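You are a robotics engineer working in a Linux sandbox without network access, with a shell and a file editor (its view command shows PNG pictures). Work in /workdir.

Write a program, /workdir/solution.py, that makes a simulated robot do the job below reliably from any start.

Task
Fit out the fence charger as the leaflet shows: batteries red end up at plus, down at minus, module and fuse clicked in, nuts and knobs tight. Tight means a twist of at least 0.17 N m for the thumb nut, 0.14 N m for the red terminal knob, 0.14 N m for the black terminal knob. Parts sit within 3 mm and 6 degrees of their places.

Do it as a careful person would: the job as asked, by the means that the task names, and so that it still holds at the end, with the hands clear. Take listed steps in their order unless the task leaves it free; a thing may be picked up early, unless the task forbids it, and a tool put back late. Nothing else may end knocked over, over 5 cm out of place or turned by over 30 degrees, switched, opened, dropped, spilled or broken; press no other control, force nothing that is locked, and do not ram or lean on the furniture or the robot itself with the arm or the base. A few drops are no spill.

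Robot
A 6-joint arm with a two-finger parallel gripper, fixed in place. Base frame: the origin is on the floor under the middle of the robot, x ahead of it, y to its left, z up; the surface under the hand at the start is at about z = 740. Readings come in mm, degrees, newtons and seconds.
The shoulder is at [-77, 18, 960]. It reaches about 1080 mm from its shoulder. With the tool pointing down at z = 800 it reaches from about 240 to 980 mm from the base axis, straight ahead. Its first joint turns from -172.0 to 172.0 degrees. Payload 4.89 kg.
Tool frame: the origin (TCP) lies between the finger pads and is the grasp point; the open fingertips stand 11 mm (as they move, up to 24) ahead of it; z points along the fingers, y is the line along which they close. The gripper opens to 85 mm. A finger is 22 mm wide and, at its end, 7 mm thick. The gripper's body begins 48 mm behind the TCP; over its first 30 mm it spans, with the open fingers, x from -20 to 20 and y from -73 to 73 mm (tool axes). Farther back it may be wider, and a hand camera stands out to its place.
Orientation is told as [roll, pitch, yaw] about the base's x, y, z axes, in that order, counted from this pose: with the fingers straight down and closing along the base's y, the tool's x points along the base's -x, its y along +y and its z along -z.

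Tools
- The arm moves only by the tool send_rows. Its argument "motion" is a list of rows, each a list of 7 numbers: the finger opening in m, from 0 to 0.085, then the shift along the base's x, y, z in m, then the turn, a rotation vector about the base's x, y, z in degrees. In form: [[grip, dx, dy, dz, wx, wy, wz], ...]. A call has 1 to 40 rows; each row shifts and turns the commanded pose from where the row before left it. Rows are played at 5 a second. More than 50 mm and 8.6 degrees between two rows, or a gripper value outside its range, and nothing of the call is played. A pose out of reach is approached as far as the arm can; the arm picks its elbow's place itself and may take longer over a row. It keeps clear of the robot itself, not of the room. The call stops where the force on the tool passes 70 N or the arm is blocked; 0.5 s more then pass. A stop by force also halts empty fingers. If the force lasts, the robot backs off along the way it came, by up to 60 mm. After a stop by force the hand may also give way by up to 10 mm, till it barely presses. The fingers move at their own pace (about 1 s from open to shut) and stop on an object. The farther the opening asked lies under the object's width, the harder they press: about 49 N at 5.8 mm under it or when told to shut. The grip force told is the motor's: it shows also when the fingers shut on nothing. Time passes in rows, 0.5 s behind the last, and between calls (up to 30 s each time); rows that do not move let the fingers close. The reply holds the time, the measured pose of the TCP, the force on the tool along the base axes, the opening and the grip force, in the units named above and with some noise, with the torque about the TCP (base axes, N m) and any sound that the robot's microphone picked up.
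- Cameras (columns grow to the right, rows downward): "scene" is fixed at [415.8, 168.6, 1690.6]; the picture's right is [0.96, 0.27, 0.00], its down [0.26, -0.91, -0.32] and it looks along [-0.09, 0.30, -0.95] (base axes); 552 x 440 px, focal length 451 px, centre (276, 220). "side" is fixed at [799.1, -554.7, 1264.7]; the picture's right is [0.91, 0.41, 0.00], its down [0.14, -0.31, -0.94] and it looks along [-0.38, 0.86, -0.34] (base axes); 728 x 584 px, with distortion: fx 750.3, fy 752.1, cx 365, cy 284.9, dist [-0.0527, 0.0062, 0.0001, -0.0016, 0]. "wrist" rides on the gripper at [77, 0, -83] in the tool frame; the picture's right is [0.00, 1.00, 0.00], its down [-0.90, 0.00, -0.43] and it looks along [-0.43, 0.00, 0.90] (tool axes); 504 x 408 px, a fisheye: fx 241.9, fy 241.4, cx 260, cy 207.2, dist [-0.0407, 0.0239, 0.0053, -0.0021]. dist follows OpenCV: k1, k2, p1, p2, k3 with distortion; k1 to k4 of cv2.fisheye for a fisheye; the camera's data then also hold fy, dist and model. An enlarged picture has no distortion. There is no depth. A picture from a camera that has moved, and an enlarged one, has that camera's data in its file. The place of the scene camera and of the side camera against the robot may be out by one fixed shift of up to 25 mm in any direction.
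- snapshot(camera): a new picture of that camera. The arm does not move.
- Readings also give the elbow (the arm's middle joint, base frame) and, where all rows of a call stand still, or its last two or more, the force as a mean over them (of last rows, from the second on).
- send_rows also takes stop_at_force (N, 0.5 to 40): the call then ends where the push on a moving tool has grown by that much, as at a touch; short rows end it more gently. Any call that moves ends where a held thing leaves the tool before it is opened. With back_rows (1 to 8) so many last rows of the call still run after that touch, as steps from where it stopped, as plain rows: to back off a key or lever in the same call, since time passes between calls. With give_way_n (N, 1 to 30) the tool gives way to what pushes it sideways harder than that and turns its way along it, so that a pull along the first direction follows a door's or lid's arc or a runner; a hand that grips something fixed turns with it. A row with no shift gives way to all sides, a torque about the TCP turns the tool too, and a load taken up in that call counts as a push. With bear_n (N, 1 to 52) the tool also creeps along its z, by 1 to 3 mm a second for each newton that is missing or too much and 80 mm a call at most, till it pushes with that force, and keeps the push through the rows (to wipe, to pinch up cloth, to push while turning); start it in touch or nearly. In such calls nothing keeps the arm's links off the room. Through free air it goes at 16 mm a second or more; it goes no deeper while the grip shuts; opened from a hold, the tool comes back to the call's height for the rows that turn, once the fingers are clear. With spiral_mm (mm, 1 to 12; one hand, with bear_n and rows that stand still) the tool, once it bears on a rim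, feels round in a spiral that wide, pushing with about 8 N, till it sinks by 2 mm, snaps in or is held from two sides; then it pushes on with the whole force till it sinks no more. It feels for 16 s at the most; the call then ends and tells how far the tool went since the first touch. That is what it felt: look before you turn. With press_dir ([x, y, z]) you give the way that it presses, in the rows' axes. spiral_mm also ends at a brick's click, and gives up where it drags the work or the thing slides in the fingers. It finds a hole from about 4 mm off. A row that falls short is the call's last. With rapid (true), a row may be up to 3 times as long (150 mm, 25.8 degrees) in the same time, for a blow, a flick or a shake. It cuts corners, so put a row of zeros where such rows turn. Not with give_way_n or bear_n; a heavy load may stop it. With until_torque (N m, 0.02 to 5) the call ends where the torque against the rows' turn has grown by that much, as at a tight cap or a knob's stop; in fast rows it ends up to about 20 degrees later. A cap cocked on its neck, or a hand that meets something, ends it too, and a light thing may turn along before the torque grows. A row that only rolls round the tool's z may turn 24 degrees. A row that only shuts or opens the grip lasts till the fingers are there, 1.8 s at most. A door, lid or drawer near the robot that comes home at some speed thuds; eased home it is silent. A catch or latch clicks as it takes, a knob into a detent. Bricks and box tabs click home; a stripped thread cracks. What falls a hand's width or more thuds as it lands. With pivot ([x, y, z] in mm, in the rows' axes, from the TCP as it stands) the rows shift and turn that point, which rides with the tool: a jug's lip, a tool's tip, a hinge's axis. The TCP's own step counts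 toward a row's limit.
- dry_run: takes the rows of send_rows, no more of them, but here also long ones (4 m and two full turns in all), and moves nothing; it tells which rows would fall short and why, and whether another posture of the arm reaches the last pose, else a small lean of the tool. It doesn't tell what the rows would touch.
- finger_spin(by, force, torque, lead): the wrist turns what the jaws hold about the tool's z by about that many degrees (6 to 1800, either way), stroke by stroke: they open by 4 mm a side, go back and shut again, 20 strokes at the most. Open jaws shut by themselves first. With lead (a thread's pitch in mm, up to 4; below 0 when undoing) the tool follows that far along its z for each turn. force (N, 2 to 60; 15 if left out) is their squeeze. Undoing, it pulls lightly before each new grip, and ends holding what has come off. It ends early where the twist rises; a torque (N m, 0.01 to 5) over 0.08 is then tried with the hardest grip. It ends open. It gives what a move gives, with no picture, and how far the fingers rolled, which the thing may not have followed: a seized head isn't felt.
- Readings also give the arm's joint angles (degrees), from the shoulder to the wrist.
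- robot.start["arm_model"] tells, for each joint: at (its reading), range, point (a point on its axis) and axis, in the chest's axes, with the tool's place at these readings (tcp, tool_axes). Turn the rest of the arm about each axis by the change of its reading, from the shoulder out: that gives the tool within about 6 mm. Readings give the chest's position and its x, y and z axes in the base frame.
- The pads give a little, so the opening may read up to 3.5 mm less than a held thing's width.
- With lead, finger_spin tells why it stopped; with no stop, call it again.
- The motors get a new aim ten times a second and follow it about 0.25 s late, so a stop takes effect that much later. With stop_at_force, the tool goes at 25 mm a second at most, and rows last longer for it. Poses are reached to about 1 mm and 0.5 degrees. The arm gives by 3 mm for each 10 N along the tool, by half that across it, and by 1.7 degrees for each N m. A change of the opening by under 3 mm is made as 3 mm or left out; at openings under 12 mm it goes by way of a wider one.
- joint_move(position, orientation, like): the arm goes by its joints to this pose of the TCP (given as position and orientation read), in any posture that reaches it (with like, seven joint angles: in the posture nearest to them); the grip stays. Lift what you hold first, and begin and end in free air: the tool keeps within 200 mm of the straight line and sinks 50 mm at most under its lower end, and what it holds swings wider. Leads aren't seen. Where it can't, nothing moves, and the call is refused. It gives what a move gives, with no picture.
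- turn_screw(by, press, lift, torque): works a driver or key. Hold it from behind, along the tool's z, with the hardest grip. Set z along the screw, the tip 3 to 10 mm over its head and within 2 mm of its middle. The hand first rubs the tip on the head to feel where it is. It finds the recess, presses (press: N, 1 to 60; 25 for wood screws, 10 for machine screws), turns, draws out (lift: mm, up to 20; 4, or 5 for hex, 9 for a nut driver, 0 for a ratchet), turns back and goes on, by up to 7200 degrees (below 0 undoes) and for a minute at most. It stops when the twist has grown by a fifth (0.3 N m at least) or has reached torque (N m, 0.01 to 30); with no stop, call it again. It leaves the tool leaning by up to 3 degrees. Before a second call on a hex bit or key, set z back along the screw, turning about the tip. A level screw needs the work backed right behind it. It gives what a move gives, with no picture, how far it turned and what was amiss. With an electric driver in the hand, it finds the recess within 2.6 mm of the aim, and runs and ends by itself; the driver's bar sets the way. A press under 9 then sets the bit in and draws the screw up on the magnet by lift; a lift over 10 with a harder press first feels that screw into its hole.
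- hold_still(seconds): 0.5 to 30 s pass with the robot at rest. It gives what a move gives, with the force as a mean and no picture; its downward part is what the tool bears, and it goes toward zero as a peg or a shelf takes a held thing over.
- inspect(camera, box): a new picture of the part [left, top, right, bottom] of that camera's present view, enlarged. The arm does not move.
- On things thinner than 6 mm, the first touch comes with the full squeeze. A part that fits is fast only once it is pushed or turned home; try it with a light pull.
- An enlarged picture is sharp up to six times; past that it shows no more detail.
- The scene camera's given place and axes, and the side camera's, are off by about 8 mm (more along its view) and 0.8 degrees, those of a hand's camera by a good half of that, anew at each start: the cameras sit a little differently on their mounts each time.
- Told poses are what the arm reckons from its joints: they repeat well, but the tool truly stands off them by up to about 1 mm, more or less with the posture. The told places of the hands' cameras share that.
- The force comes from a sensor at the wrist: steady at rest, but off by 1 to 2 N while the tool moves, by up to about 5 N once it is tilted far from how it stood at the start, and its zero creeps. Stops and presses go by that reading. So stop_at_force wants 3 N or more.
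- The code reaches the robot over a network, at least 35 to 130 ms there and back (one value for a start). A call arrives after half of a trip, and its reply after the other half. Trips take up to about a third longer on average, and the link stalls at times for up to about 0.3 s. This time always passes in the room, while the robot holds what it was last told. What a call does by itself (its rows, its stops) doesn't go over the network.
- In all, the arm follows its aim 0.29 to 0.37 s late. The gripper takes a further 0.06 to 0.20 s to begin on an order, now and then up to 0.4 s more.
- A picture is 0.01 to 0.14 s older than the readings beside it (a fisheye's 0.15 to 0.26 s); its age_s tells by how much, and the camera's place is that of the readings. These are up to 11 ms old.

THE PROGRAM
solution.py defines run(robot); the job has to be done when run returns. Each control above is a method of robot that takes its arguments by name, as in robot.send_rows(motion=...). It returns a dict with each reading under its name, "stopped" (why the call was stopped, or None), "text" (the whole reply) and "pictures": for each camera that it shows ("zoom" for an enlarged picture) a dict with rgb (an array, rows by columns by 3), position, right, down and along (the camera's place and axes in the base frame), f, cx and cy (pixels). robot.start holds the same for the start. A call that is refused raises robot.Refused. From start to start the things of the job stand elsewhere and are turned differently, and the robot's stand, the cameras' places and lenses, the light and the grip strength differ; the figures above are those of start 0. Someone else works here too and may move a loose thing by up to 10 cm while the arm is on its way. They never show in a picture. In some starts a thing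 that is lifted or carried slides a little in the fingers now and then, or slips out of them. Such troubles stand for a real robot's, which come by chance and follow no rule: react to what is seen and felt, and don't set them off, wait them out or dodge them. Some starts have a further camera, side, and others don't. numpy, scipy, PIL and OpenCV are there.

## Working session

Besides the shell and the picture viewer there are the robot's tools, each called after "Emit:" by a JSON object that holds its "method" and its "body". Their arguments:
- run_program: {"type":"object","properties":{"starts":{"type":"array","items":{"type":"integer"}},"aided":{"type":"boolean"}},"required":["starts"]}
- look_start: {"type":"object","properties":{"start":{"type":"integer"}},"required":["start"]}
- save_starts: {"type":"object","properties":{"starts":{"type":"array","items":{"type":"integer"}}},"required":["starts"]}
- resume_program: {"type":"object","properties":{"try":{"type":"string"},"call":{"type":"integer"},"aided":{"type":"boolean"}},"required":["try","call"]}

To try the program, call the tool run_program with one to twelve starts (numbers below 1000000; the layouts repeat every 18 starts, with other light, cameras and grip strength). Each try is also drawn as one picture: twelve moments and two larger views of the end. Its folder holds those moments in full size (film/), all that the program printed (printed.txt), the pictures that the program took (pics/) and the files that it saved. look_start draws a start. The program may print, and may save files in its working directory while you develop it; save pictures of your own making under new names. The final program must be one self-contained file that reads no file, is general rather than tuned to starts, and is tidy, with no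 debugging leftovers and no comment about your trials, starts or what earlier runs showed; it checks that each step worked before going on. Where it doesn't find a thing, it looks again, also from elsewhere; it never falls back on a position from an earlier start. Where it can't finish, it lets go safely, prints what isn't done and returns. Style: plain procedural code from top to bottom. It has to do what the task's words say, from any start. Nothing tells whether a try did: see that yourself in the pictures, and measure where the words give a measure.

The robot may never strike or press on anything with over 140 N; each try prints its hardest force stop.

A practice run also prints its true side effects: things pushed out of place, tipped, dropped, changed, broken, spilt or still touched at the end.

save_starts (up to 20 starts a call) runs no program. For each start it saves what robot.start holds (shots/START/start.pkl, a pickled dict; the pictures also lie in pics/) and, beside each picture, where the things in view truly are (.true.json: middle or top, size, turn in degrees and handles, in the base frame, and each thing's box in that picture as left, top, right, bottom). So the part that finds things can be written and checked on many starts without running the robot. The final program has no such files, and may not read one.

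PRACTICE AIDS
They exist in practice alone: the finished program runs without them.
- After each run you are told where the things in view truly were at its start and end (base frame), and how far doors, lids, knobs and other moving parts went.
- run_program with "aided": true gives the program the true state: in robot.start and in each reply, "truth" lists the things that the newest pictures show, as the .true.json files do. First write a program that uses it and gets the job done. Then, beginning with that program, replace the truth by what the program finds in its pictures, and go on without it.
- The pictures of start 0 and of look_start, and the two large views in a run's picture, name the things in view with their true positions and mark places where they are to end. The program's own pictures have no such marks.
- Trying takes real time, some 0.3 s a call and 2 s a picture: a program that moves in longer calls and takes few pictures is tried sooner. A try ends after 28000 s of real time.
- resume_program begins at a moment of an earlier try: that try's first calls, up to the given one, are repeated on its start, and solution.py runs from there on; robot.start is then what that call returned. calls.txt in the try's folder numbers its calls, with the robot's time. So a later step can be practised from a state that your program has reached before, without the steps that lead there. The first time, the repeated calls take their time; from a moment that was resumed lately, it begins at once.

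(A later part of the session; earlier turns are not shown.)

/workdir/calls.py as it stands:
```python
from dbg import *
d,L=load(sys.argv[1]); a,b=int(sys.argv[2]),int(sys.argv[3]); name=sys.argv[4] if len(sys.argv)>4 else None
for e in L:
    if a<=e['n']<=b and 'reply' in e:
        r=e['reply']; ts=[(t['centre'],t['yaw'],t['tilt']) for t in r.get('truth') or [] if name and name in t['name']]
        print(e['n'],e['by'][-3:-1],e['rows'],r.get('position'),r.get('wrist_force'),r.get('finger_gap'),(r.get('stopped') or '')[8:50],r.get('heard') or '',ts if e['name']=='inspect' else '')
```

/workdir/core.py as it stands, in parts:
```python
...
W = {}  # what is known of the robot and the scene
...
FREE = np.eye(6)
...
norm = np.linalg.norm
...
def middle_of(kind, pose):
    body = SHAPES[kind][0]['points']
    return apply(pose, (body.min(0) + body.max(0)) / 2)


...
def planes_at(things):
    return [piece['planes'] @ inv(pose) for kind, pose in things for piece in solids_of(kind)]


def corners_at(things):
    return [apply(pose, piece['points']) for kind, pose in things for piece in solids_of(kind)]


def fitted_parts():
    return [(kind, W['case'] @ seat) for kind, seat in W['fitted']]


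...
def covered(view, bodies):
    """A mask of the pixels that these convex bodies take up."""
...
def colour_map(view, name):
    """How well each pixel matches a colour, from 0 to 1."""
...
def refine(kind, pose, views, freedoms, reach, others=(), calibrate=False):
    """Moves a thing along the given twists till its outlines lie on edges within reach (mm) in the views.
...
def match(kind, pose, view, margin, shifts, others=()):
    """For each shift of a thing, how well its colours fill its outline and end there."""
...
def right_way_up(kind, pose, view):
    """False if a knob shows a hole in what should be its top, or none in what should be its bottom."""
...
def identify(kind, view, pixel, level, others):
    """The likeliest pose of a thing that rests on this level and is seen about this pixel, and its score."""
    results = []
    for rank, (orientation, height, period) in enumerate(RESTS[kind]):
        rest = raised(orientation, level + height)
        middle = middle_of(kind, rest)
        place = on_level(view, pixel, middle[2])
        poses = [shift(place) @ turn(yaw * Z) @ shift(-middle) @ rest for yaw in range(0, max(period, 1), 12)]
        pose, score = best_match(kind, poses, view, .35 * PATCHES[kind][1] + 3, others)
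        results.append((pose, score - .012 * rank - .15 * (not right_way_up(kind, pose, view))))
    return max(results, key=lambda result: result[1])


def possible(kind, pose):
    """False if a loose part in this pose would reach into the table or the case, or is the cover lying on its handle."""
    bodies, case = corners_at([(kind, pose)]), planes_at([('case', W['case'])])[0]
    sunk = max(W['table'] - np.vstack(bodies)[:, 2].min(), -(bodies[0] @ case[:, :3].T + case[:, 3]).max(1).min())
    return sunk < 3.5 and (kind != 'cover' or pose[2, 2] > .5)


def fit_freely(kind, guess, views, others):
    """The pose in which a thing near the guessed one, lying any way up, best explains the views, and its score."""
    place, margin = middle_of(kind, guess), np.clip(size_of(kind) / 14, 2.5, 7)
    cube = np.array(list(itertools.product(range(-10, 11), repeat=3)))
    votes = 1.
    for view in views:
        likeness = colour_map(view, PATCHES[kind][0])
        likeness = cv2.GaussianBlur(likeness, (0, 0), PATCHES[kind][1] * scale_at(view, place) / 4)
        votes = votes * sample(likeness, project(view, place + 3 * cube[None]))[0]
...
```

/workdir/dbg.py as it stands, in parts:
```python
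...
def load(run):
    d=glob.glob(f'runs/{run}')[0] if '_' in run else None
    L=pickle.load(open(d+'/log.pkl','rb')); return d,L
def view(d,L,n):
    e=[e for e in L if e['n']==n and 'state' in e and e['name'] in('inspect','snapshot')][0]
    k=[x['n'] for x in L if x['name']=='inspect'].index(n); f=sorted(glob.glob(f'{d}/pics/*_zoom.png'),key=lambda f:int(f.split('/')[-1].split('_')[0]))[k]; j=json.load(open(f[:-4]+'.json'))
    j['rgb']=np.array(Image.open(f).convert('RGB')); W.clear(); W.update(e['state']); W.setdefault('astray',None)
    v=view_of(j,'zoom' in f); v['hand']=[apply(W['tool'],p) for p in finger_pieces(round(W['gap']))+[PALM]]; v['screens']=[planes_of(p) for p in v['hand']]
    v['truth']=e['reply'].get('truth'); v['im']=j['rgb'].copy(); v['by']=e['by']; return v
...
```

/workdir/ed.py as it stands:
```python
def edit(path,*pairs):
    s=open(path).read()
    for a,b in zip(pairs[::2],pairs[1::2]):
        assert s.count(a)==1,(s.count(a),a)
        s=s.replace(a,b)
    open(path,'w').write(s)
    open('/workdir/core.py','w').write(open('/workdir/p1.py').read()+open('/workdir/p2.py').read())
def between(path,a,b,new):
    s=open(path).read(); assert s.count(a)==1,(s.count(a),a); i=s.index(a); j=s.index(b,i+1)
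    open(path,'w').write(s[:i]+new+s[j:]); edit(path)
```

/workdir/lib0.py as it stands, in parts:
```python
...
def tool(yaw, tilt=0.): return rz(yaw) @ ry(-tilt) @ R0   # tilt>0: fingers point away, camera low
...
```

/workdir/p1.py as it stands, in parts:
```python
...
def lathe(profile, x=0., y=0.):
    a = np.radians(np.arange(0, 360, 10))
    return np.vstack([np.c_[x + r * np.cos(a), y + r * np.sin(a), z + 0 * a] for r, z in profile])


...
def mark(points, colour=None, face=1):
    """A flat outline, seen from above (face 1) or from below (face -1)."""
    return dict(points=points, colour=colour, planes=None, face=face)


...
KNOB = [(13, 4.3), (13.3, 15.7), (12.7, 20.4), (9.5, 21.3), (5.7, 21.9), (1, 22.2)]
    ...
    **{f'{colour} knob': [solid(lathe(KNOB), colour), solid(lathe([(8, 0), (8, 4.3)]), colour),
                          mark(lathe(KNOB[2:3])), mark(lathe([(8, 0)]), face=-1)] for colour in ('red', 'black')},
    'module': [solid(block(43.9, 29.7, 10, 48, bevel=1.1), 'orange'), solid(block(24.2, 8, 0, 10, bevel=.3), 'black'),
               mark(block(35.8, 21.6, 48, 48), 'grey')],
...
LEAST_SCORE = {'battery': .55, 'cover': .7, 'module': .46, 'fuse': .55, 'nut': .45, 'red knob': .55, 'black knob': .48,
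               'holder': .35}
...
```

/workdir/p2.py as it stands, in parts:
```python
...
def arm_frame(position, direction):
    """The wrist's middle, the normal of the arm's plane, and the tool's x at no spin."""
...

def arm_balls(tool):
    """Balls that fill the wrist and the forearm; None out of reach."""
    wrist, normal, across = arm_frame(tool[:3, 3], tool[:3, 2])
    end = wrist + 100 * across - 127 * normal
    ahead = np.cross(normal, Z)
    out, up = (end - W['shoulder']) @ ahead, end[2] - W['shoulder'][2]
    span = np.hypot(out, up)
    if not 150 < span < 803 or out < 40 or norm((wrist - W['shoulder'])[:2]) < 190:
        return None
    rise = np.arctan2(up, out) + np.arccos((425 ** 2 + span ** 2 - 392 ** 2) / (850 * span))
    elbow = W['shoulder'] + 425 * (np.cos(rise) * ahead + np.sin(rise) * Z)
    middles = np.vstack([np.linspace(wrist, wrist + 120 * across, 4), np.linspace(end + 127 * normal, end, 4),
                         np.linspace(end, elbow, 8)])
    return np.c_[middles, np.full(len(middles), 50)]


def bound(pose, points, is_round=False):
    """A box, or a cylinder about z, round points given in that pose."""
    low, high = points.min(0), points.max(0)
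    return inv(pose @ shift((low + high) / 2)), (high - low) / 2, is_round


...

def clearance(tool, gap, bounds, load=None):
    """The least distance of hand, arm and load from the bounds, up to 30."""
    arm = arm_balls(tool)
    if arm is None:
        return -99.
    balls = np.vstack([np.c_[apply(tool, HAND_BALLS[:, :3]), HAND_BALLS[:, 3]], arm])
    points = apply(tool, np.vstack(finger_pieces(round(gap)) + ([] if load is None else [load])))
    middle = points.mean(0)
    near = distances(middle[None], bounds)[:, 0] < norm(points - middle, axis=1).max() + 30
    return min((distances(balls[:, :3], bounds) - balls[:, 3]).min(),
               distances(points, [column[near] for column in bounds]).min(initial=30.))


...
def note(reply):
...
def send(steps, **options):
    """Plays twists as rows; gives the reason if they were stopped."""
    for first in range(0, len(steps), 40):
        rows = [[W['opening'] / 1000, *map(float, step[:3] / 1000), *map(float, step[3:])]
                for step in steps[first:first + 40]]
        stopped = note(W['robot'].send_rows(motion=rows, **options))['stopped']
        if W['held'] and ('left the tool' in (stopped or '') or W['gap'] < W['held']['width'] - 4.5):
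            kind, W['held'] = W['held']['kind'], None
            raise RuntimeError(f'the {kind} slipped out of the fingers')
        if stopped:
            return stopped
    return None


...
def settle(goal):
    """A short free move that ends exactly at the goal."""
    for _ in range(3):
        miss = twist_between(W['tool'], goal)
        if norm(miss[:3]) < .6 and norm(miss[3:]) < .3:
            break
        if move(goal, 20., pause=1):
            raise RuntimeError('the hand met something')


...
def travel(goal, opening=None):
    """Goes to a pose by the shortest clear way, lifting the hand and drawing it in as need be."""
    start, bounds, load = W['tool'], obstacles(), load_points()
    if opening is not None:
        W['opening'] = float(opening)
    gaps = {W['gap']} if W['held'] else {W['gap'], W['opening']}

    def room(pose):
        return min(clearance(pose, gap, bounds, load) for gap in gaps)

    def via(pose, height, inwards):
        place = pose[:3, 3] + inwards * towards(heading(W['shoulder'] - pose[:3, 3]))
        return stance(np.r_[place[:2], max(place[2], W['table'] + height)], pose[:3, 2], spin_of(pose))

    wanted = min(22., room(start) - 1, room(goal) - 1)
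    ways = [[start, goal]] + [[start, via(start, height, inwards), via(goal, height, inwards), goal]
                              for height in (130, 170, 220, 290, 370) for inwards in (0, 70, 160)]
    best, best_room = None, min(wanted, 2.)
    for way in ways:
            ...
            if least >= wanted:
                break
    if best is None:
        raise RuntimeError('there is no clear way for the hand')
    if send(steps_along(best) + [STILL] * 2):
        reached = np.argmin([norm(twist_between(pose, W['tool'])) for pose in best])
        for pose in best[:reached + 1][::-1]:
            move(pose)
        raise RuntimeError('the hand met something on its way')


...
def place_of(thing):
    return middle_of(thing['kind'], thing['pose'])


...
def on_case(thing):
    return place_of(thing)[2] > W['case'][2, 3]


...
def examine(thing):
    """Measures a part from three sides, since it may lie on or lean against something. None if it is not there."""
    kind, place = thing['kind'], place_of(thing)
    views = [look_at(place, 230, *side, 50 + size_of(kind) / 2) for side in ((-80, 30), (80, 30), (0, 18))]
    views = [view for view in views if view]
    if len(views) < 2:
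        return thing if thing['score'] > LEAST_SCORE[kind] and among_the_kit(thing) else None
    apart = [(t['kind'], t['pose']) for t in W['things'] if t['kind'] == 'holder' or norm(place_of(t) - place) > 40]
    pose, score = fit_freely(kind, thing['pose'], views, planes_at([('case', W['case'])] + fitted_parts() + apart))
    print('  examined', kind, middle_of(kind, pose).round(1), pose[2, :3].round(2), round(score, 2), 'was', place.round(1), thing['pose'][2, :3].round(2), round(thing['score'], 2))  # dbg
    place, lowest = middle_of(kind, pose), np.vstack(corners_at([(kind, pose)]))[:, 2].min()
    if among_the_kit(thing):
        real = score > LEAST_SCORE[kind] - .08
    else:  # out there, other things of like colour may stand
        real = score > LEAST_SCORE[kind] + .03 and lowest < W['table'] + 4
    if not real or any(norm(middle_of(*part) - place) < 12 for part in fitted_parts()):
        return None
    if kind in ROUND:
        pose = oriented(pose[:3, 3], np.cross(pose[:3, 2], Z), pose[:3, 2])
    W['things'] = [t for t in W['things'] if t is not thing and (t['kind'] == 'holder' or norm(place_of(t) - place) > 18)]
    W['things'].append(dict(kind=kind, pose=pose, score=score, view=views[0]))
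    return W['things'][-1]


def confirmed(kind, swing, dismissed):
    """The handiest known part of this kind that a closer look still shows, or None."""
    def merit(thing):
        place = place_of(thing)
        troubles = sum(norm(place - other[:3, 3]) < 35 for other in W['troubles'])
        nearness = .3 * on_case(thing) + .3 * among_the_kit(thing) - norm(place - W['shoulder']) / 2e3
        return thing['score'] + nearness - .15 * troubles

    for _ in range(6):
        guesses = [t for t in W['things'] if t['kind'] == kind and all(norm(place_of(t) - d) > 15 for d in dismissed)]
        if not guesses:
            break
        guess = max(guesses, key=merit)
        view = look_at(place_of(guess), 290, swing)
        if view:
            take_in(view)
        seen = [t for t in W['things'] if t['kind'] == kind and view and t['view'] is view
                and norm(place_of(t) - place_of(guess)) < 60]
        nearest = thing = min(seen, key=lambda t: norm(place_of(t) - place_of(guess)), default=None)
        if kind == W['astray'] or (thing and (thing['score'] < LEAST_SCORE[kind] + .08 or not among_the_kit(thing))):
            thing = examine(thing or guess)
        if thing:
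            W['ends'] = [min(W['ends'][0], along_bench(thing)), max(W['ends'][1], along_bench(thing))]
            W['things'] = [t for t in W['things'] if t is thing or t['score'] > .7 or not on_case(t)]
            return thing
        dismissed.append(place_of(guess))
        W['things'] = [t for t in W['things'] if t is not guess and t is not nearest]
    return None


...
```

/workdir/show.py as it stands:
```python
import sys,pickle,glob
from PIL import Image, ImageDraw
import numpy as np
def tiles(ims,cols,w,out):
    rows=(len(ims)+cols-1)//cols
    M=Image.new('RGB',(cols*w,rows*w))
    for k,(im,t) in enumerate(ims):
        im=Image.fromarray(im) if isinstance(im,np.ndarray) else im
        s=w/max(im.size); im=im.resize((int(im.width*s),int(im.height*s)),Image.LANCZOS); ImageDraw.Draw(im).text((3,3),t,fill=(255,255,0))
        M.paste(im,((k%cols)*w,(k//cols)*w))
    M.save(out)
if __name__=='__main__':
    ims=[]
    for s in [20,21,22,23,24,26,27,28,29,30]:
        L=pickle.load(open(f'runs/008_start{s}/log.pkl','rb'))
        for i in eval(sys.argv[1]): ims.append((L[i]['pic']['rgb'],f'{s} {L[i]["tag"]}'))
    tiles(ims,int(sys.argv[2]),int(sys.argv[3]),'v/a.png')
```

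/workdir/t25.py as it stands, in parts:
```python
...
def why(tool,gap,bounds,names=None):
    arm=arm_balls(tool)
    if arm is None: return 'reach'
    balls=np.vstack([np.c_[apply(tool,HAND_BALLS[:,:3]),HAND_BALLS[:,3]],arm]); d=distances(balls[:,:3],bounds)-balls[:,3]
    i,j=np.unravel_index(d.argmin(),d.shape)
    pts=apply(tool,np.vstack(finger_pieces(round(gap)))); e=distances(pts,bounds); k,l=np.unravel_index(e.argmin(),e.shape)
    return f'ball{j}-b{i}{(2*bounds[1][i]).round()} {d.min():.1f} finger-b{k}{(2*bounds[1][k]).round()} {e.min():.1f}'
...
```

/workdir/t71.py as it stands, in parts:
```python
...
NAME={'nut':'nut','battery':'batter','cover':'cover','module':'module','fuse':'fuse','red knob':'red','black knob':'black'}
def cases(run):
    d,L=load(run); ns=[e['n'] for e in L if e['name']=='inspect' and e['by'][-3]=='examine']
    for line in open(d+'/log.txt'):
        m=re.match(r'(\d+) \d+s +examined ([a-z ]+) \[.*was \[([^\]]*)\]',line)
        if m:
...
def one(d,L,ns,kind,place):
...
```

```bash
cd /workdir; cat > e5.py <<'E'
from ed import *
between('p2.py','def arm_balls(tool):','def bound(pose','''def arm_at(tool):
    """Balls that fill the wrist and the forearm, and by how much the arm stays within reach and off its own stand."""
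    wrist, normal, across = arm_frame(tool[:3, 3], tool[:3, 2])
    end = wrist + 100 * across - 127 * normal
    ahead = np.cross(normal, Z)
    out, up = (end - W['shoulder']) @ ahead, end[2] - W['shoulder'][2]
    span = np.hypot(out, up)
    rise = np.arctan2(up, out) + np.arccos(min(1., (425 ** 2 + span ** 2 - 392 ** 2) / (850 * span)))
    elbow = W['shoulder'] + 425 * (np.cos(rise) * ahead + np.sin(rise) * Z)
    middles = np.vstack([np.linspace(wrist, wrist + 120 * across, 4), np.linspace(end + 127 * normal, end, 4),
                         np.linspace(end, elbow, 8)])
    margin = min(803 - span, out - 160 + .65 * min(up, 0), 425 * np.cos(rise) + 95)
    return np.c_[middles, np.full(len(middles), 50)], margin


''')
edit('p2.py',
'''def clearance(tool, gap, bounds, load=None):
    """The least distance of hand, arm and load from the bounds, up to 30."""
    arm = arm_balls(tool)
    if arm is None:
''','''def clearance(tool, gap, bounds, load=None, least_margin=0.):
    """The least distance of hand, arm and load from the bounds, up to 30."""
    arm, margin = arm_at(tool)
    if margin < least_margin:
''',
"""    gaps = {W['gap']} if W['held'] else {W['gap'], W['opening']}

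    def room(pose):
        return min(clearance(pose, gap, bounds, load) for gap in gaps)
""","""    gaps = {W['gap']} if W['held'] else {W['gap'], W['opening']}
    least_margin = min(0., arm_at(start)[1], arm_at(goal)[1]) - 2

    def room(pose):
        return min(clearance(pose, gap, bounds, load, least_margin) for gap in gaps)
""",
"""    \"\"\"Plays twists as rows; gives the reason if they were stopped.\"\"\"""","""    \"\"\"Plays twists as rows; gives the reason if they were stopped or fell short.\"\"\"""",
"""        stopped = note(W['robot'].send_rows(motion=rows, **options))['stopped']
""","""        reply = note(W['robot'].send_rows(motion=rows, **options))
        stopped = reply['stopped'] or next((name for name in reply if name.startswith('out of reach')), None)
""",
"raise RuntimeError('the hand met something')","raise RuntimeError('the hand was held up')",
"raise RuntimeError('the hand met something on its way')","raise RuntimeError('the hand was held up on its way')",
"t is thing or t['score'] > .7 or not on_case(t)]","t is thing or not on_case(t)]")
E
python e5.py; sed -i 's/arm=arm_balls(tool)/arm,mg=arm_at(tool)/; s/if arm is None: return/if mg<0: return/' t25.py; grep -n arm_balls p2.py
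cat > t78.py <<'E'
from t71 import *
for c in cases('019_start239'):
    if c[2][-1] in (925,969,889):
        d,L,ns,kind,place=c; vs=[view(d,L,n) for n in ns]; g=[t for t in W['things'] if t['kind']==kind and norm(place_of(t)-place)<3][0]
        o=planes_at([('case',W['case'])]+fitted_parts())
        pose,s=refine(kind,g['pose'],vs,FREE,2.5,o)
        print(ns,middle_of(kind,pose),pose[:3,2],s,[match(kind,pose,v,1.8,np.zeros((1,3)),o)[0].round(2) for v in vs],[right_way_up(kind,pose,v) for v in vs],possible(kind,pose))
        for v in vs:
            colour_map(v,'black'); m=cv2.erode(np.uint8(covered(v,corners_at([(kind,pose)]))),np.ones((11,11),np.uint8))>0
            print('  ',np.percentile(v['tones'][m],[10,50,90],axis=0).T.round(2).tolist(),np.median(v['rgb'][m],axis=0))
E
python t78.py
```

```text
[885, 887, 889] [552.3  -32.95 748.89] [-0.01  0.   -1.  ] 0.3549382716049383 [np.float64(0.65), np.float64(0.71), np.float64(0.69)] [np.True_, np.True_, np.True_] True
   [[-0.35, -0.32, -0.04], [0.07, 0.36, 0.41], [-0.88, -0.5, -0.31]] [48. 41. 36.]
   [[-0.37, -0.34, -0.09], [0.18, 0.37, 0.39], [-0.89, -0.35, -0.13]] [53. 49. 46.]
   [[-0.34, -0.33, -0.12], [0.2, 0.33, 0.35], [-0.7, -0.31, -0.16]] [60. 56. 53.]
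[921, 923, 925] [523.44 210.45 748.71] [ 0.03 -0.01 -1.  ] 0.2689873417721519 [np.float64(0.58), np.float64(0.55), np.float64(0.42)] [np.True_, np.True_, np.True_] True
   [[-0.38, -0.33, -0.13], [0.22, 0.37, 0.41], [-0.71, -0.37, -0.25]] [37. 34. 31.]
   [[-0.41, -0.31, -0.03], [-0.01, 0.36, 0.4], [-0.84, -0.34, -0.15]] [35. 31. 25.]
   [[-0.46, -0.37, -0.26], [0.3, 0.41, 0.44], [-0.84, -0.36, -0.23]] [36. 35. 31.]
[965, 967, 969] [523.3  210.69 749.51] [ 0.01  0.   -1.  ] 0.24834437086092714 [np.float64(0.57), np.float64(0.5), np.float64(0.44)] [np.True_, np.True_, np.True_] True
   [[-0.38, -0.33, -0.13], [0.21, 0.37, 0.41], [-0.71, -0.38, -0.26]] [37. 34. 30.]
   [[-0.43, -0.32, -0.05], [0.04, 0.37, 0.41], [-0.84, -0.35, -0.16]] [31. 28. 23.]
   [[-0.46, -0.36, -0.26], [0.28, 0.39, 0.43], [-0.82, -0.34, -0.21]] [39. 38. 34.]
```

```bash
cd /workdir; cat > t79.py <<'E'
from t71 import *
import collections
R=collections.defaultdict(lambda:([],[]))
for d in sorted(glob.glob(sys.argv[1])):
    L=pickle.load(open(d+'/log.pkl','rb')); T={e['n']:e['reply'].get('truth') for e in L if e['name']=='inspect'}
    for line in open(d+'/log.txt'):
        m=re.match(r'(\d+) \d+s +examined ([a-z ]+) \[([^\]]*)\] \[([^\]]*)\] (\S+)',line)
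        if m:
            p=np.array(m[3].split(),float); ax=np.array(m[4].split(),float); tr=[t for t in T.get(int(m[1])) or [] if NAME[m[2]] in t['name']]
            t=min(tr,key=lambda t:norm(p-t['centre']),default=None); ok=t is not None and norm(p-t['centre'])<14
            bad=ok and abs(np.degrees(np.arccos(np.clip(ax[2],-1,1)))-t['tilt'])>15 and m[2]!='battery'
            R[m[2]][0 if ok else 1].append(float(m[5]) if not bad else -float(m[5]))
for k,(a,b) in R.items(): print(k,'true',sorted(a),'\n   false',sorted(b))
E
python t79.py 'runs/019_*'
```

```text
battery true [0.74, 0.75, 0.79, 0.79, 0.79, 0.79, 0.79, 0.79, 0.8, 0.8, 0.81, 0.81, 0.81, 0.82, 0.82, 0.82, 0.82, 0.82, 0.82, 0.82, 0.83, 0.83, 0.83, 0.83, 0.84, 0.84, 0.84, 0.84, 0.84, 0.84, 0.84, 0.84, 0.85, 0.85, 0.85, 0.85, 0.85, 0.85, 0.85, 0.85, 0.85, 0.86, 0.86, 0.86, 0.86, 0.86, 0.87, 0.87, 0.87, 0.87, 0.87, 0.87, 0.88, 0.88, 0.88, 0.88, 0.88, 0.89, 0.89, 0.89, 0.89, 0.89, 0.89, 0.89, 0.89, 0.9, 0.9, 0.9, 0.9, 0.9, 0.91, 0.91, 0.93, 0.94, 0.95] 
   false []
cover true [0.88, 0.91, 0.93, 0.93, 0.93, 0.95, 0.95, 0.96, 0.96, 0.97, 0.98, 0.98, 0.99] 
   false []
nut true [0.5, 0.58, 0.58, 0.61, 0.61, 0.62, 0.62, 0.62, 0.62, 0.62, 0.62, 0.63, 0.63, 0.63, 0.64, 0.64, 0.64, 0.65, 0.65, 0.68, 0.68, 0.69, 0.69, 0.69, 0.7, 0.7, 0.71, 0.71, 0.71, 0.72, 0.73, 0.74, 0.75, 0.76, 0.76, 0.77, 0.77, 0.77, 0.78, 0.79, 0.8, 0.8, 0.8, 0.81, 0.81, 0.82, 0.82, 0.83, 0.84, 0.84, 0.84, 0.84, 0.85, 0.85, 0.85, 0.85, 0.86, 0.87, 0.87, 0.87] 
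   false [0.0, 0.0, 0.0, 0.0, 0.26, 0.26, 0.26, 0.27, 0.54, 0.74, 0.81, 0.83]
module true [0.63, 0.65, 0.67, 0.68, 0.69, 0.71, 0.72, 0.72, 0.74, 0.75, 0.76, 0.8, 0.8, 0.82, 0.83, 0.84, 0.84, 0.85, 0.85] 
   false [0.26, 0.81]
fuse true [0.65, 0.7, 0.72, 0.72, 0.75, 0.8, 0.82, 0.83, 0.83, 0.84, 0.84, 0.84, 0.84, 0.84, 0.87, 0.88, 0.88, 0.89, 0.91, 0.91, 0.91, 0.92, 0.92] 
   false []
red knob true [0.67, 0.7, 0.73, 0.78, 0.78, 0.79, 0.79, 0.79, 0.8, 0.82, 0.82, 0.82, 0.82, 0.83, 0.84, 0.85, 0.87, 0.87, 0.87, 0.87, 0.88, 0.88, 0.88, 0.89, 0.9, 0.91, 0.91] 
   false [0.33, 0.34]
black knob true [-0.32, -0.31, 0.48, 0.56, 0.57, 0.58, 0.61, 0.61, 0.64, 0.67, 0.67, 0.68, 0.68, 0.68, 0.7, 0.7, 0.7, 0.7, 0.71, 0.71, 0.72, 0.73, 0.75, 0.78] 
   false [0.0, 0.19, 0.19, 0.19, 0.22, 0.24, 0.24, 0.25, 0.26, 0.26, 0.27, 0.27, 0.28, 0.28, 0.29, 0.29, 0.29, 0.29, 0.3, 0.3, 0.31, 0.34, 0.34]
```

```bash
cd /workdir; sed -i "s/            R\[m\[2\]\]\[0 if/            if not ok and float(m[5])>.4: print(d,line.strip(),t and (t['centre'],t['tilt']))\n            R[m[2]][0 if/" t79.py; python t79.py 'runs/019_*' | head -5
```

```text
runs/019_start232 328 694s   examined nut [358.1 540.  748.8] [0.   0.01 1.  ] 0.81 was [358.3 540.3 749.1] [0. 0. 1.] 0.88 None
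runs/019_start232 363 780s   examined nut [359.4 520.4 750.1] [-0.03  1.   -0.  ] 0.54 was [358.9 520.8 751.6] [0. 1. 0.] 0.5 None
runs/019_start232 390 844s   examined nut [433.9 402.4 748.7] [0.01 0.   1.  ] 0.83 was [433.8 402.4 749.1] [0. 0. 1.] 0.85 None
runs/019_start237 350 722s   examined nut [189.8 685.3 745.2] [-0. -0. -1.] 0.74 was [189.1 684.9 748.9] [0. 0. 1.] 0.87 None
runs/019_start241 624 1289s   examined module [663.  607.  758.7] [-0. -0. -1.] 0.81 was [663.  607.1 759.1] [ 0.  0. -1.] 0.77 None
```

```bash
cd /workdir; cat > t78.py <<'E'
from t71 import *
import core,inspect
src=inspect.getsource(core.fit_freely).replace("return max(results, key=lambda result: result[1])","return results")
ns_={}; exec(src,core.__dict__,ns_); ff=ns_['fit_freely']
for c in cases('019_start239'):
    if c[2][-1] in (925,969):
        d,L,ns,kind,place=c; vs=[view(d,L,n) for n in ns]; g=[t for t in W['things'] if t['kind']==kind and norm(place_of(t)-place)<3][0]
        o=planes_at([('case',W['case'])]+fitted_parts())
        r=ff(kind,g['pose'],vs,o); r.sort(key=lambda x:-x[1])
        for p,s in r[:4]+[x for x in r if x[0][2,2]<-.9][:4]: print(middle_of(kind,p).round(1),p[:3,2].round(2),round(s,2),possible(kind,p))
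        print()
E
python t78.py
```

```text
[523.1 213.2 753.1] [-0.25  0.94  0.25] 0.31 True
[523.1 213.2 753. ] [-0.26  0.93  0.25] 0.31 True
[522.9 210.6 752.7] [-0.08  0.34  0.94] 0.3 True
[523.5 211.1 757.4] [-0.28  0.61  0.74] 0.28 True
[523.5 211.2 750.2] [-0.18  0.13 -0.97] 0.05 True
[523.5 211.2 750.3] [-0.19  0.12 -0.98] 0.05 True
[523.5 211.2 750.3] [-0.18  0.13 -0.97] 0.05 True
[523.5 211.2 750.3] [-0.19  0.12 -0.97] 0.04 True

[522.8 213.  753.2] [-0.24  0.94  0.25] 0.32 True
[523.  213.  753.2] [-0.24  0.93  0.26] 0.31 True
[523.6 210.5 752. ] [ 0.12 -0.79 -0.6 ] 0.25 True
[523.7 210.9 752.7] [ 0.06 -0.79 -0.61] 0.22 True
[523.5 211.2 750.7] [-0.18  0.14 -0.97] 0.08 True
[523.5 211.1 750.5] [-0.18  0.14 -0.97] 0.05 True
[523.5 211.2 750.7] [-0.18  0.14 -0.97] 0.05 True
[523.5 211.1 750.6] [-0.18  0.13 -0.98] 0.05 True
```

```bash
cd /workdir; cat > e6.py <<'E'
from ed import *
edit('p1.py',
"""                          mark(lathe(KNOB[2:3])), mark(lathe([(8, 0)]), face=-1)] for colour in ('red', 'black')},
""","""                          mark(lathe(KNOB[2:3])), mark(lathe([(8, 0)]), face=-1), mark(lathe([(3.9, 0)]), face=-1)]
       for colour in ('red', 'black')},
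""")
edit('p2.py',"real = score > LEAST_SCORE[kind] - .08\n","real = score > LEAST_SCORE[kind] - (.08 if on_case(thing) else .14)\n")
E
python e6.py; python t78.py | grep -v '^$' | awk 'NR%8<3&&NR%8>0'; cat > t80.py <<'E'
from t71 import *
n=0
for run in sorted(glob.glob('runs/019_*')):
    for c in cases(run[5:]):
        if c[3]=='black knob' and c[4][2]<770 and n<14: one(*c); n+=1
E
python t80.py
```

```text
[523.6 210.5 748.7] [ 0.07 -0.   -1.  ] 0.4 True
[523.6 210.5 748.7] [ 0.07 -0.   -1.  ] 0.39 True
[523.4 210.5 749.1] [ 0.07  0.   -1.  ] 0.36 True
[523.5 210.6 749.2] [ 0.07  0.01 -1.  ] 0.36 True
019_start230 1008 black knob [361. 571. 753.] tilt 0 score 0.70 | (2, 0) 9
019_start231 802 black knob [431. 373. 753.] tilt 83 score 0.57 | (3, 86) 9
019_start231 831 black knob [246. 482. 753.] tilt 87 score 0.68 | (3, 90) 8
019_start231 863 black knob [246. 482. 753.] tilt 87 score 0.70 | (3, 90) 8
019_start231 890 black knob [312. 438. 753.] tilt 0 score 0.78 | (2, 0) 8
019_start232 806 black knob [404. 476. 752.] tilt 0 score 0.70 | (1, 0) 9
019_start233 883 black knob [503.  92. 752.] tilt 1 score 0.70 | (1, 0) 9
019_start233 927 black knob [510.  86. 752.] tilt 1 score 0.68 | (1, 0) 10
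019_start234 991 black knob [319. 423. 753.] tilt 1 score 0.67 | (2, 0) 9
019_start234 1035 black knob [187. 485. 752.] tilt 86 score 0.63 | (3, 86) 9
019_start234 1073 black knob [156. 528. 753.] tilt 83 score 0.68 | (3, 86) 8
019_start234 1100 black knob [223. 452. 753.] tilt 1 score 0.75 | (2, 0) 9
019_start236 745 black knob [265. 421. 749.] tilt 180 score 0.58 | (3, 180) 10
019_start236 776 black knob [375. 334. 753.] tilt 0 score 0.57 | (3, 0) 9
```

```bash
cd /workdir; show(){ awk -v a=$2 -v b=$3 '$1>=a&&$1<=b' runs/019_start$1/log.txt | grep -v -E "tighten|stroke|  case" | cut -c1-150; echo; }; show 240 205 250; show 240 815 880; show 235 260 285; show 239 322 331
```

```text
205 448s   examined battery [616.4 522.6 761.8] [ 0.32  0.95 -0.01] 0.82 was [616.5 522.6 762.1] [0. 1. 0.] 0.94
205 448s battery at [616. 523. 762.] 0.82 grip 33 49 0.7 lean 45 rest False
207 462s   close look [-1.2 -0.2  0.  -0.  -0.   0.2] 0.61
212 471s   gripped battery gap 32.9 force [-0.2  0.4  1.1] touched False
218 484s   hold [-0.9 -1.  -0.2] [-0.  0.  0.] 0.95 [0]
222 493s   try 0 in by 24.8 True force [0.7 0.5 0.7] off [ 0.1 -0.2] 
225 496s   seen battery height -27.7 score 0.0
227 501s   seen battery height -3.1 score 0.81
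227 501s Trying again: the battery is not on its seat.
229 503s   seen battery height -2.9 score 0.92
230 503s   seen battery height -1.5 score 0.84
230 503s fitted battery
232 506s   seen battery height -0.3 score 0.83
232 506s   seen battery height -0.5 score 0.9
232 506s   seen battery height -0.0 score 0.92
232 506s   seen battery height 1.4 score 0.92
232 506s   seen battery height -0.0 score 0.74
232 506s   seen battery height -29.1 score 0.0
234 509s   seen battery height -3.8 score 0.83
234 509s == fit ('cover',)
236 514s cover at [ 548. -232.  753.] 0.99 grip 14 30 0.3 lean 0 rest False
238 518s   close look [-0.6 -1.   0.   0.   0.  -0. ] 0.95
244 528s   gripped cover gap 13.9 force [0.9 0.6 0.8] touched False
247 531s CHAOS drop cover 1 5
248 534s Trying again: the cover slipped out of the fingers.

815 1615s     push 12.2 [ 3.7 -0.3  8.6] 
816 1617s     push 13.0 [3.4 1.  9.2] 
822 1624s   seen fuse height 8.5 score 0.32
824 1625s   seen fuse height -1.1 score 0.52
830 1637s     push 2.0 [0.1 0.5 0.8] 
831 1639s     push 5.0 [0.1 0.8 0.7] 
832 1640s     push 7.1 [0.1 1.  0.8] 
833 1642s     push 9.0 [0.4 1.  0.4] 
834 1643s     push 9.5 [-0.9  1.   5. ] 
835 1645s     push 9.5 [-2.5  0.9  9.9] 
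836 1646s     push 9.5 [-3.8  0.9 14.5] 
837 1648s     push 9.6 [-5.1  0.9 19.1] 
838 1649s     push 9.6 [-6.9  0.8 25.4] 
839 1651s     push 9.6 [-8.2  0.8 30.4] 
840 1652s     push 9.7 [-9.4  0.8 35. ] 
841 1654s     push 9.7 [-10.6   0.6  39.5] 
842 1655s     push 9.7 [-11.8   0.6  44.2] 
843 1657s     push 9.8 [-13.    0.6  48.7] 
844 1658s     push 9.8 [-14.2   0.5  53.3] 
849 1665s   pressed fuse -13.5 
849 1665s Trying again: the fuse is not on its seat.
862 1685s   examined fuse [652.1 143.1 791.9] [-0.01 -1.   -0.01] 0.84 was [652.  143.3 792.4] [0. 1. 0.] 0.95
862 1685s fuse at [652. 143. 792.] 0.84 grip 32.0 48.0 2.7 lean 1 rest True
864 1708s   close look [ 0.2 -0.1  0.   0.  -0.  -0.3] 0.89
871 1719s   gripped fuse gap 31.9 force [1.  1.2 0.9] touched False
875 1728s   hold [ 0.5 -0.7  0.2] [-0.  -1.6 -0.3] 0.99 [2]

268 599s   gripped nut gap 14.8 force [0.5 0.3 0.7] touched False
269 600s Trying again: the fingers did not get hold of the nut.
282 624s   examined nut [126.8 422.2 750.5] [-0.    0.01  1.  ] 0.68 was [127.2 422.4 749.2] [0. 0. 1.] 0.88
282 624s nut at [127. 422. 750.] 0.68 grip 24 40 0.1 lean 0 rest False
284 638s   close look [ 0.  -0.1  0.   0.   0.   3.5] 0.86

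325 702s   examined nut [448.6 328.4 748.8] [ 0.03 -0.01  1.  ] 0.64 was [464.  295.2 749.1] [0. 0. 1.] 0.85
325 702s nut at [449. 328. 749.] 0.64 grip 24 40 0.5 lean 2 rest False
327 713s   close look [-0.   0.6  0.   0.   0.   0.8] 0.85
329 717s Trying again: something is in the way of the fingers at the nut.
```

```bash
cd /workdir; show(){ awk -v a=$2 -v b=$3 '$1>=a&&$1<=b' runs/019_start$1/log.txt | grep -v -E "tighten|stroke|  case" | cut -c1-150; echo; }; show 240 760 816; show 235 245 268;  python calls.py 019_start235 255 272 nut | cut -c1-200; show 239 308 325; python calls.py 019_start239 321 329 nut | cut -c1-200
```

```text
760 1540s     push 0.2 [-2.8  0.4 15.4] 
761 1541s     push 0.5 [-2.5  0.5 21.4] 
762 1543s     push 0.5 [-1.5  2.4 25.8] 
763 1544s     push 1.0 [ 0.1  2.2 30.1] 
767 1550s   try 5 in by -0.7 False force [ 0.  -0.1  0.5] off [2.  0.5] 
773 1557s     push 0.1 [-1.   0.4  6. ] 
774 1559s     push -0.0 [-2.4  0.2 10.8] 
775 1560s     push 0.2 [-3.2  0.5 17.1] 
776 1562s     push 0.2 [-2.   2.5 21.5] 
779 1566s   try 6 in by -1.1 False force [-0.1 -0.3  0.6] off [0.9 0.9] 
781 1567s   hold [ 4.6  0.3 -0.9] [-0.   6.3 -1.2] 0.82 [2]
786 1573s     push 0.7 [ 2.8  0.6 -4.6] 
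787 1575s     push 1.9 [ 2.2  0.7 -2.6] 
788 1576s     push 2.0 [1.4 1.1 4.6] 
789 1578s     push 2.1 [1.3 1.1 9. ] 
790 1579s     push 2.2 [ 2.7  1.4 12.8] 
791 1581s     push 2.5 [ 4.5  1.2 16.2] 
792 1582s     push 3.1 [ 7.   3.  19.9] 
796 1587s   try 7 in by -0.7 False force [3.2 0.5 0.2] off [4.4 0.4] 
800 1593s     push 0.1 [-0.4 -0.5  5.1] 
801 1594s     push 0.2 [-1.2 -0.6  9.9] 
802 1596s     push 0.9 [ 0.4 -1.  13.1] 
803 1597s     push 1.1 [ 3.7 -0.  17.4] 
804 1599s     push 2.2 [ 6.1 -1.2 19.5] 
805 1600s     push 3.0 [ 7.9 -1.1 22.1] 
808 1604s   try 8 in by 0.2 True force [-0.1 -0.5  0.8] off [ 3.3 -0.6] 
809 1606s     push 0.1 [-0.2 -0.7  5.1] 
810 1607s     push 0.1 [-0.1 -0.9  9.1] 
811 1608s     push 0.8 [ 2.4 -1.6 12.6] 
812 1610s     push 1.7 [ 5.2 -1.9 15.2] 
813 1612s     push 2.6 [ 7.2 -0.5 16.4] 
814 1614s     push 7.3 [ 5.5 -0.8 11.9] 
815 1615s     push 12.2 [ 3.7 -0.3  8.6] 
816 1617s     push 13.0 [3.4 1.  9.2] 

249 566s   hold [1.  1.4 0.8] [ 0.   0.1 -0.3] 0.96 [2]
251 572s   try 0 in by 18.3 True force [-0.4 -0.2  2.6] off [-0.2  0.1] 
255 576s   seen cover height 0.5 score 0.86
255 576s fitted cover
255 576s == fit ('nut',)
257 580s nut at [183. 453. 749.] 0.87 grip 24 40 0.2 lean 0 rest False
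259 585s   close look [-1.  -0.2  0.   0.   0.   1.4] 0.86
268 599s   gripped nut gap 14.8 force [0.5 0.3 0.7] touched False

255 ['make_fast', 'height_seen'] 0 None None None   [([151.0, 488.0, 747.0], -83.0, 0), ([182.0, 451.0, 747.0], -44.0, 0)]
256 ['look_at', 'travel'] 12 [193.2, 455.7, 948.8] [0.9, 0.2, 0.0] 85.2   
257 ['confirmed', 'look_at'] 0 None None None   [([151.0, 488.0, 747.0], -83.0, 0), ([182.0, 451.0, 747.0], -44.0, 0)]
258 ['pick_up', 'travel'] 11 [183.4, 452.7, 822.7] [0.7, 0.2, 0.6] 40.8   
259 ['fetch', 'pick_up'] 0 None None None   [([151.0, 488.0, 747.0], -83.0, 0), ([182.0, 451.0, 747.0], -44.0, 0)]
260 ['settle', 'move'] 3 [182.4, 453.1, 802.3] [0.5, 0.1, 0.5] 40.8   
261 ['settle', 'move'] 2 [182.5, 451.9, 802.2] [0.6, 0.1, 0.4] 40.8   
262 ['settle', 'move'] 2 [182.5, 453.1, 802.2] [0.3, -0.1, 0.7] 40.8   
263 ['pick_up', 'lower'] 10 [181.9, 452.7, 770.8] [0.5, 0.3, 0.9] 40.8   
264 ['settle', 'move'] 2 [182.4, 453.0, 770.0] [0.6, 0.5, 0.7] 40.8   
265 ['settle', 'move'] 2 [182.4, 451.6, 770.8] [0.6, 0.3, 0.8] 40.8   
266 ['settle', 'move'] 2 [182.2, 452.6, 771.1] [0.7, 0.1, 0.5] 40.8   
267 ['pick_up', 'lower'] 6 [182.6, 452.8, 766.7] [0.5, 0.1, 0.6] 40.8   
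268 ['pick_up', 'jaws'] 3 [182.6, 452.8, 766.7] [0.6, 0.4, 0.7] 14.8   
269 ['pick_up', 'jaws'] 1 [182.6, 452.8, 766.7] [0.5, 0.1, 0.6] 39.6   
270 ['withdraw', 'move'] 5 [182.3, 452.6, 821.8] [0.4, 0.0, 0.2] 39.6   
271 ['look_at', 'travel'] 10 [279.5, 607.4, 1074.9] [0.5, -0.2, 0.2] 85.2   
272 ['refind_case', 'look_at'] 0 None None None   [([151.0, 488.0, 747.0], -83.0, 0), ([126.0, 421.0, 747.0], -43.0, 0)]
317 676s   examined nut [532.  309.7 798.5] [ 0.02  1.   -0.07] 0.26 was [535.6 299.3 799.5] [0. 1. 0.] 0.74
325 702s   examined nut [448.6 328.4 748.8] [ 0.03 -0.01  1.  ] 0.64 was [464.  295.2 749.1] [0. 0. 1.] 0.85
325 702s nut at [449. 328. 749.] 0.64 grip 24 40 0.5 lean 2 rest False

321 ['examine', 'look_at'] 0 None None None   [([449.0, 327.0, 747.0], -140.0, 0), ([465.0, 294.0, 747.0], 92.0, 0)]
322 ['look_at', 'travel'] 22 [469.6, 279.9, 891.0] [0.0, 1.2, 1.2] 85.2   
323 ['examine', 'look_at'] 0 None None None   [([449.0, 327.0, 747.0], -140.0, 0), ([465.0, 294.0, 747.0], 92.0, 0)]
324 ['look_at', 'travel'] 12 [476.6, 299.9, 892.3] [0.3, 1.3, 0.5] 85.2   
325 ['examine', 'look_at'] 0 None None None   [([449.0, 327.0, 747.0], -140.0, 0), ([465.0, 294.0, 747.0], 92.0, 0)]
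326 ['pick_up', 'travel'] 4 [448.3, 329.0, 821.2] [0.1, 1.3, 0.5] 40.3   
327 ['fetch', 'pick_up'] 0 None None None   [([449.0, 327.0, 747.0], -140.0, 0), ([465.0, 294.0, 747.0], 92.0, 0)]
328 ['settle', 'move'] 2 [448.3, 329.1, 802.3] [-0.2, 1.3, 1.0] 40.3   
329 ['pick_up', 'lower'] 10 [448.2, 329.6, 775.3] [0.2, 1.9, 0.5] 40.3 in row 9: the force on the tool changed by  
```

```bash
cd /workdir; awk '$1>=640&&$1<=767' runs/019_start240/log.txt | grep -v -E "tighten|stroke|push" | cut -c1-150 | tail -22; python calls.py 019_start240 690 785 fuse | grep "\[(" | cut -c1-200; for r in runs/019_*; do awk '/== fit/{k=$5} / try /{if($4>0)n[k]++} END{printf "%s:", FILENAME; for(i in n) printf " %s %d",i,n[i]; print ""}' $r/log.txt; done
```

```text
642 1336s   case [1.21 0.87 0.84 0.   0.   0.04] 0.77
652 1356s   examined fuse [497.9  89.7 743.5] [-0.    1.   -0.03] 0.88 was [497.9  89.8 744.6] [0. 1. 0.] 1.0
652 1356s fuse at [498.  90. 744.] 0.88 grip 29 45 0.9 lean 0 rest True
654 1372s   close look [ 0.3 -0.3  0.  -0.  -0.  -0.1] 0.92
658 1380s   gripped fuse gap 28.8 force [0.4 0.8 0.4] touched False
662 1386s   hold [-0.9 -0.5 -0.1] [-0.  -3.2 -0.2] 0.9 [1]
677 1412s   examined fuse [568.6 254.8 818.5] [ 0.03 -1.   -0.01] 0.89 was [568.5 254.8 819.1] [0. 1. 0.] 0.94
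677 1412s fuse at [569. 255. 819.] 0.89 grip 29 45 1.2 lean 70 rest False
679 1430s   close look [-4.   2.5  0.   0.   0.   7.2] 0.71
686 1441s   gripped fuse gap 29.2 force [ 0.4 -0.6  0.6] touched False
690 1449s   case [-0.86 -0.47  0.43  0.    0.   -0.04] 0.87
691 1449s   hold [-0.5 -0.7  4.2] [-0.1 -0.  -0.9] 0.64 [3]
701 1463s   try 0 in by 0.9 False force [ 0.4 -0.4  0.6] off [ 0.7 -0.1] 
703 1464s   hold [ 0.5  0.3 -0.6] [ 0.  -0.  -1.4] 0.76 [2]
714 1479s   try 1 in by 0.2 False force [-0.7 -0.5 -0.1] off [ 0.  -0.5] 
727 1496s   try 2 in by -1.5 False force [0.1 0.2 0.1] off [ 1.3 -0.3] 
739 1513s   try 3 in by 0.1 False force [-0.2  0.4  1. ] off [1.6 0. ] 
741 1514s   hold [ 2.9  1.3 -1.3] [ 0.   3.1 -1.7] 0.79 [2]
752 1529s   try 4 in by -1.2 False force [ 0.3 -0.1  0.2] off [ 0.3 -0.1] 
767 1550s   try 5 in by -0.7 False force [ 0.  -0.1  0.5] off [2.  0.5] 
690 ['put_in', 'line_up'] 0 None None None   [([654.0, 142.0, 844.0], 101.0, 7)]
691 ['line_up', 'measure_hold'] 0 None None None   [([654.0, 142.0, 844.0], 101.0, 7)]
703 ['feel_in', 'measure_hold'] 0 None None None   [([653.0, 143.0, 809.0], 100.0, 7)]
741 ['feel_in', 'measure_hold'] 0 None None None   [([654.0, 141.0, 809.0], 99.0, 9)]
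781 ['feel_in', 'measure_hold'] 0 None None None   [([655.0, 141.0, 809.0], 97.0, 11)]
runs/019_start230/log.txt:
runs/019_start231/log.txt: ('red 2 ('fuse',) 3
runs/019_start232/log.txt: ('battery',) 4
runs/019_start233/log.txt: ('black 5 ('nut',) 12 ('battery',) 2
runs/019_start234/log.txt: ('fuse',) 5
runs/019_start235/log.txt: ('module',) 2
runs/019_start236/log.txt: ('black 5 ('cover',) 3
runs/019_start237/log.txt: ('black 5 ('battery',) 2
runs/019_start238/log.txt:
runs/019_start239/log.txt: ('module',) 1 ('nut',) 5
runs/019_start240/log.txt: ('fuse',) 8
runs/019_start241/log.txt: ('black 1
```

```bash
cd /workdir; python dbg.py 400 019_start240:679,691,703,741
```

```text
(no output)
```

View /workdir/v/a.png

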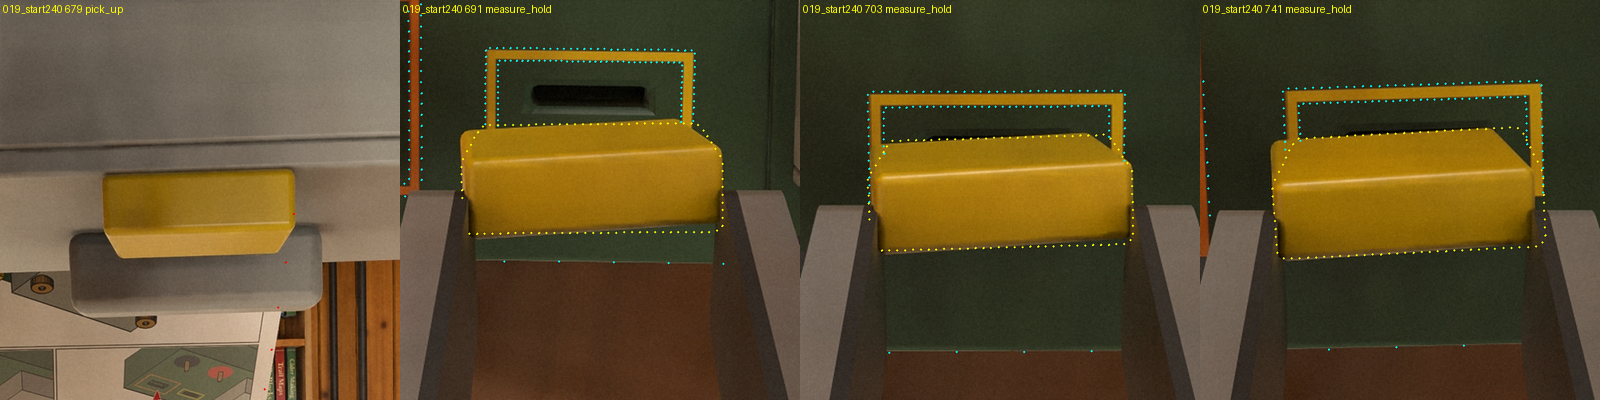

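```bash
cd /workdir; cat > t81.py <<'E'
import glob,re,numpy as np
rows=[]
for f in sorted(glob.glob('runs/01[0-9]_*/log.txt')):
    ls=open(f).read().split('\n')
    for a,b in zip(ls,ls[1:]):
        m=re.match(r'\d+ \d+s ([a-z ]+) at .* lean (\d+)',a); n=re.match(r'(\d+) \d+s +close look \[([^\]]*)\] (\S+)',b)
        if m and n: rows.append((f[5:-8],int(n[1]),m[1],int(m[2]),np.array(n[2].split(),float),float(n[3])))
print(len(rows))
for r in rows:
    rnd=r[2] in('nut','red knob','black knob')
    if r[5]>.3 and (np.hypot(*r[4][:2])>2.5 or (abs(r[4][5])>2.5 and not rnd)): print(r[:4],r[4][[0,1,5]],r[5])
print(sum(r[3]>60 for r in rows))
E
python t81.py
```

```text
720
('013_start13', 381, 'fuse', 70) [-2.2 -1.9  1.1] 0.71
('013_start39', 382, 'fuse', 70) [-1.9 -2.4 -0.5] 0.68
('015_start14', 196, 'module', 0) [ 2.8  2.3 -7.8] 0.31
('015_start14', 203, 'module', 55) [ 1.   9.7 -0.3] 0.42
('015_start14', 212, 'module', 0) [ -7.3 -10.6  -2. ] 0.32
('015_start14', 219, 'module', 0) [ 9.1 -8.5 -0. ] 0.38
('015_start14', 246, 'module', 45) [ 2.6 -3.8 -5.6] 0.33
('015_start9', 159, 'module', 35) [-2.4  0.9  0.2] 0.49
('019_start230', 697, 'fuse', 70) [-1.9 -2.6  1.8] 0.72
('019_start231', 592, 'fuse', 70) [ 1.9 -2.1 -5.6] 0.68
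('019_start233', 55, 'battery', 0) [ 0.1  0.3 -6.1] 0.86
('019_start237', 715, 'fuse', 70) [-1.4 -2.7 -2.2] 0.75
('019_start240', 679, 'fuse', 70) [-4.   2.5  7.2] 0.71
15
```

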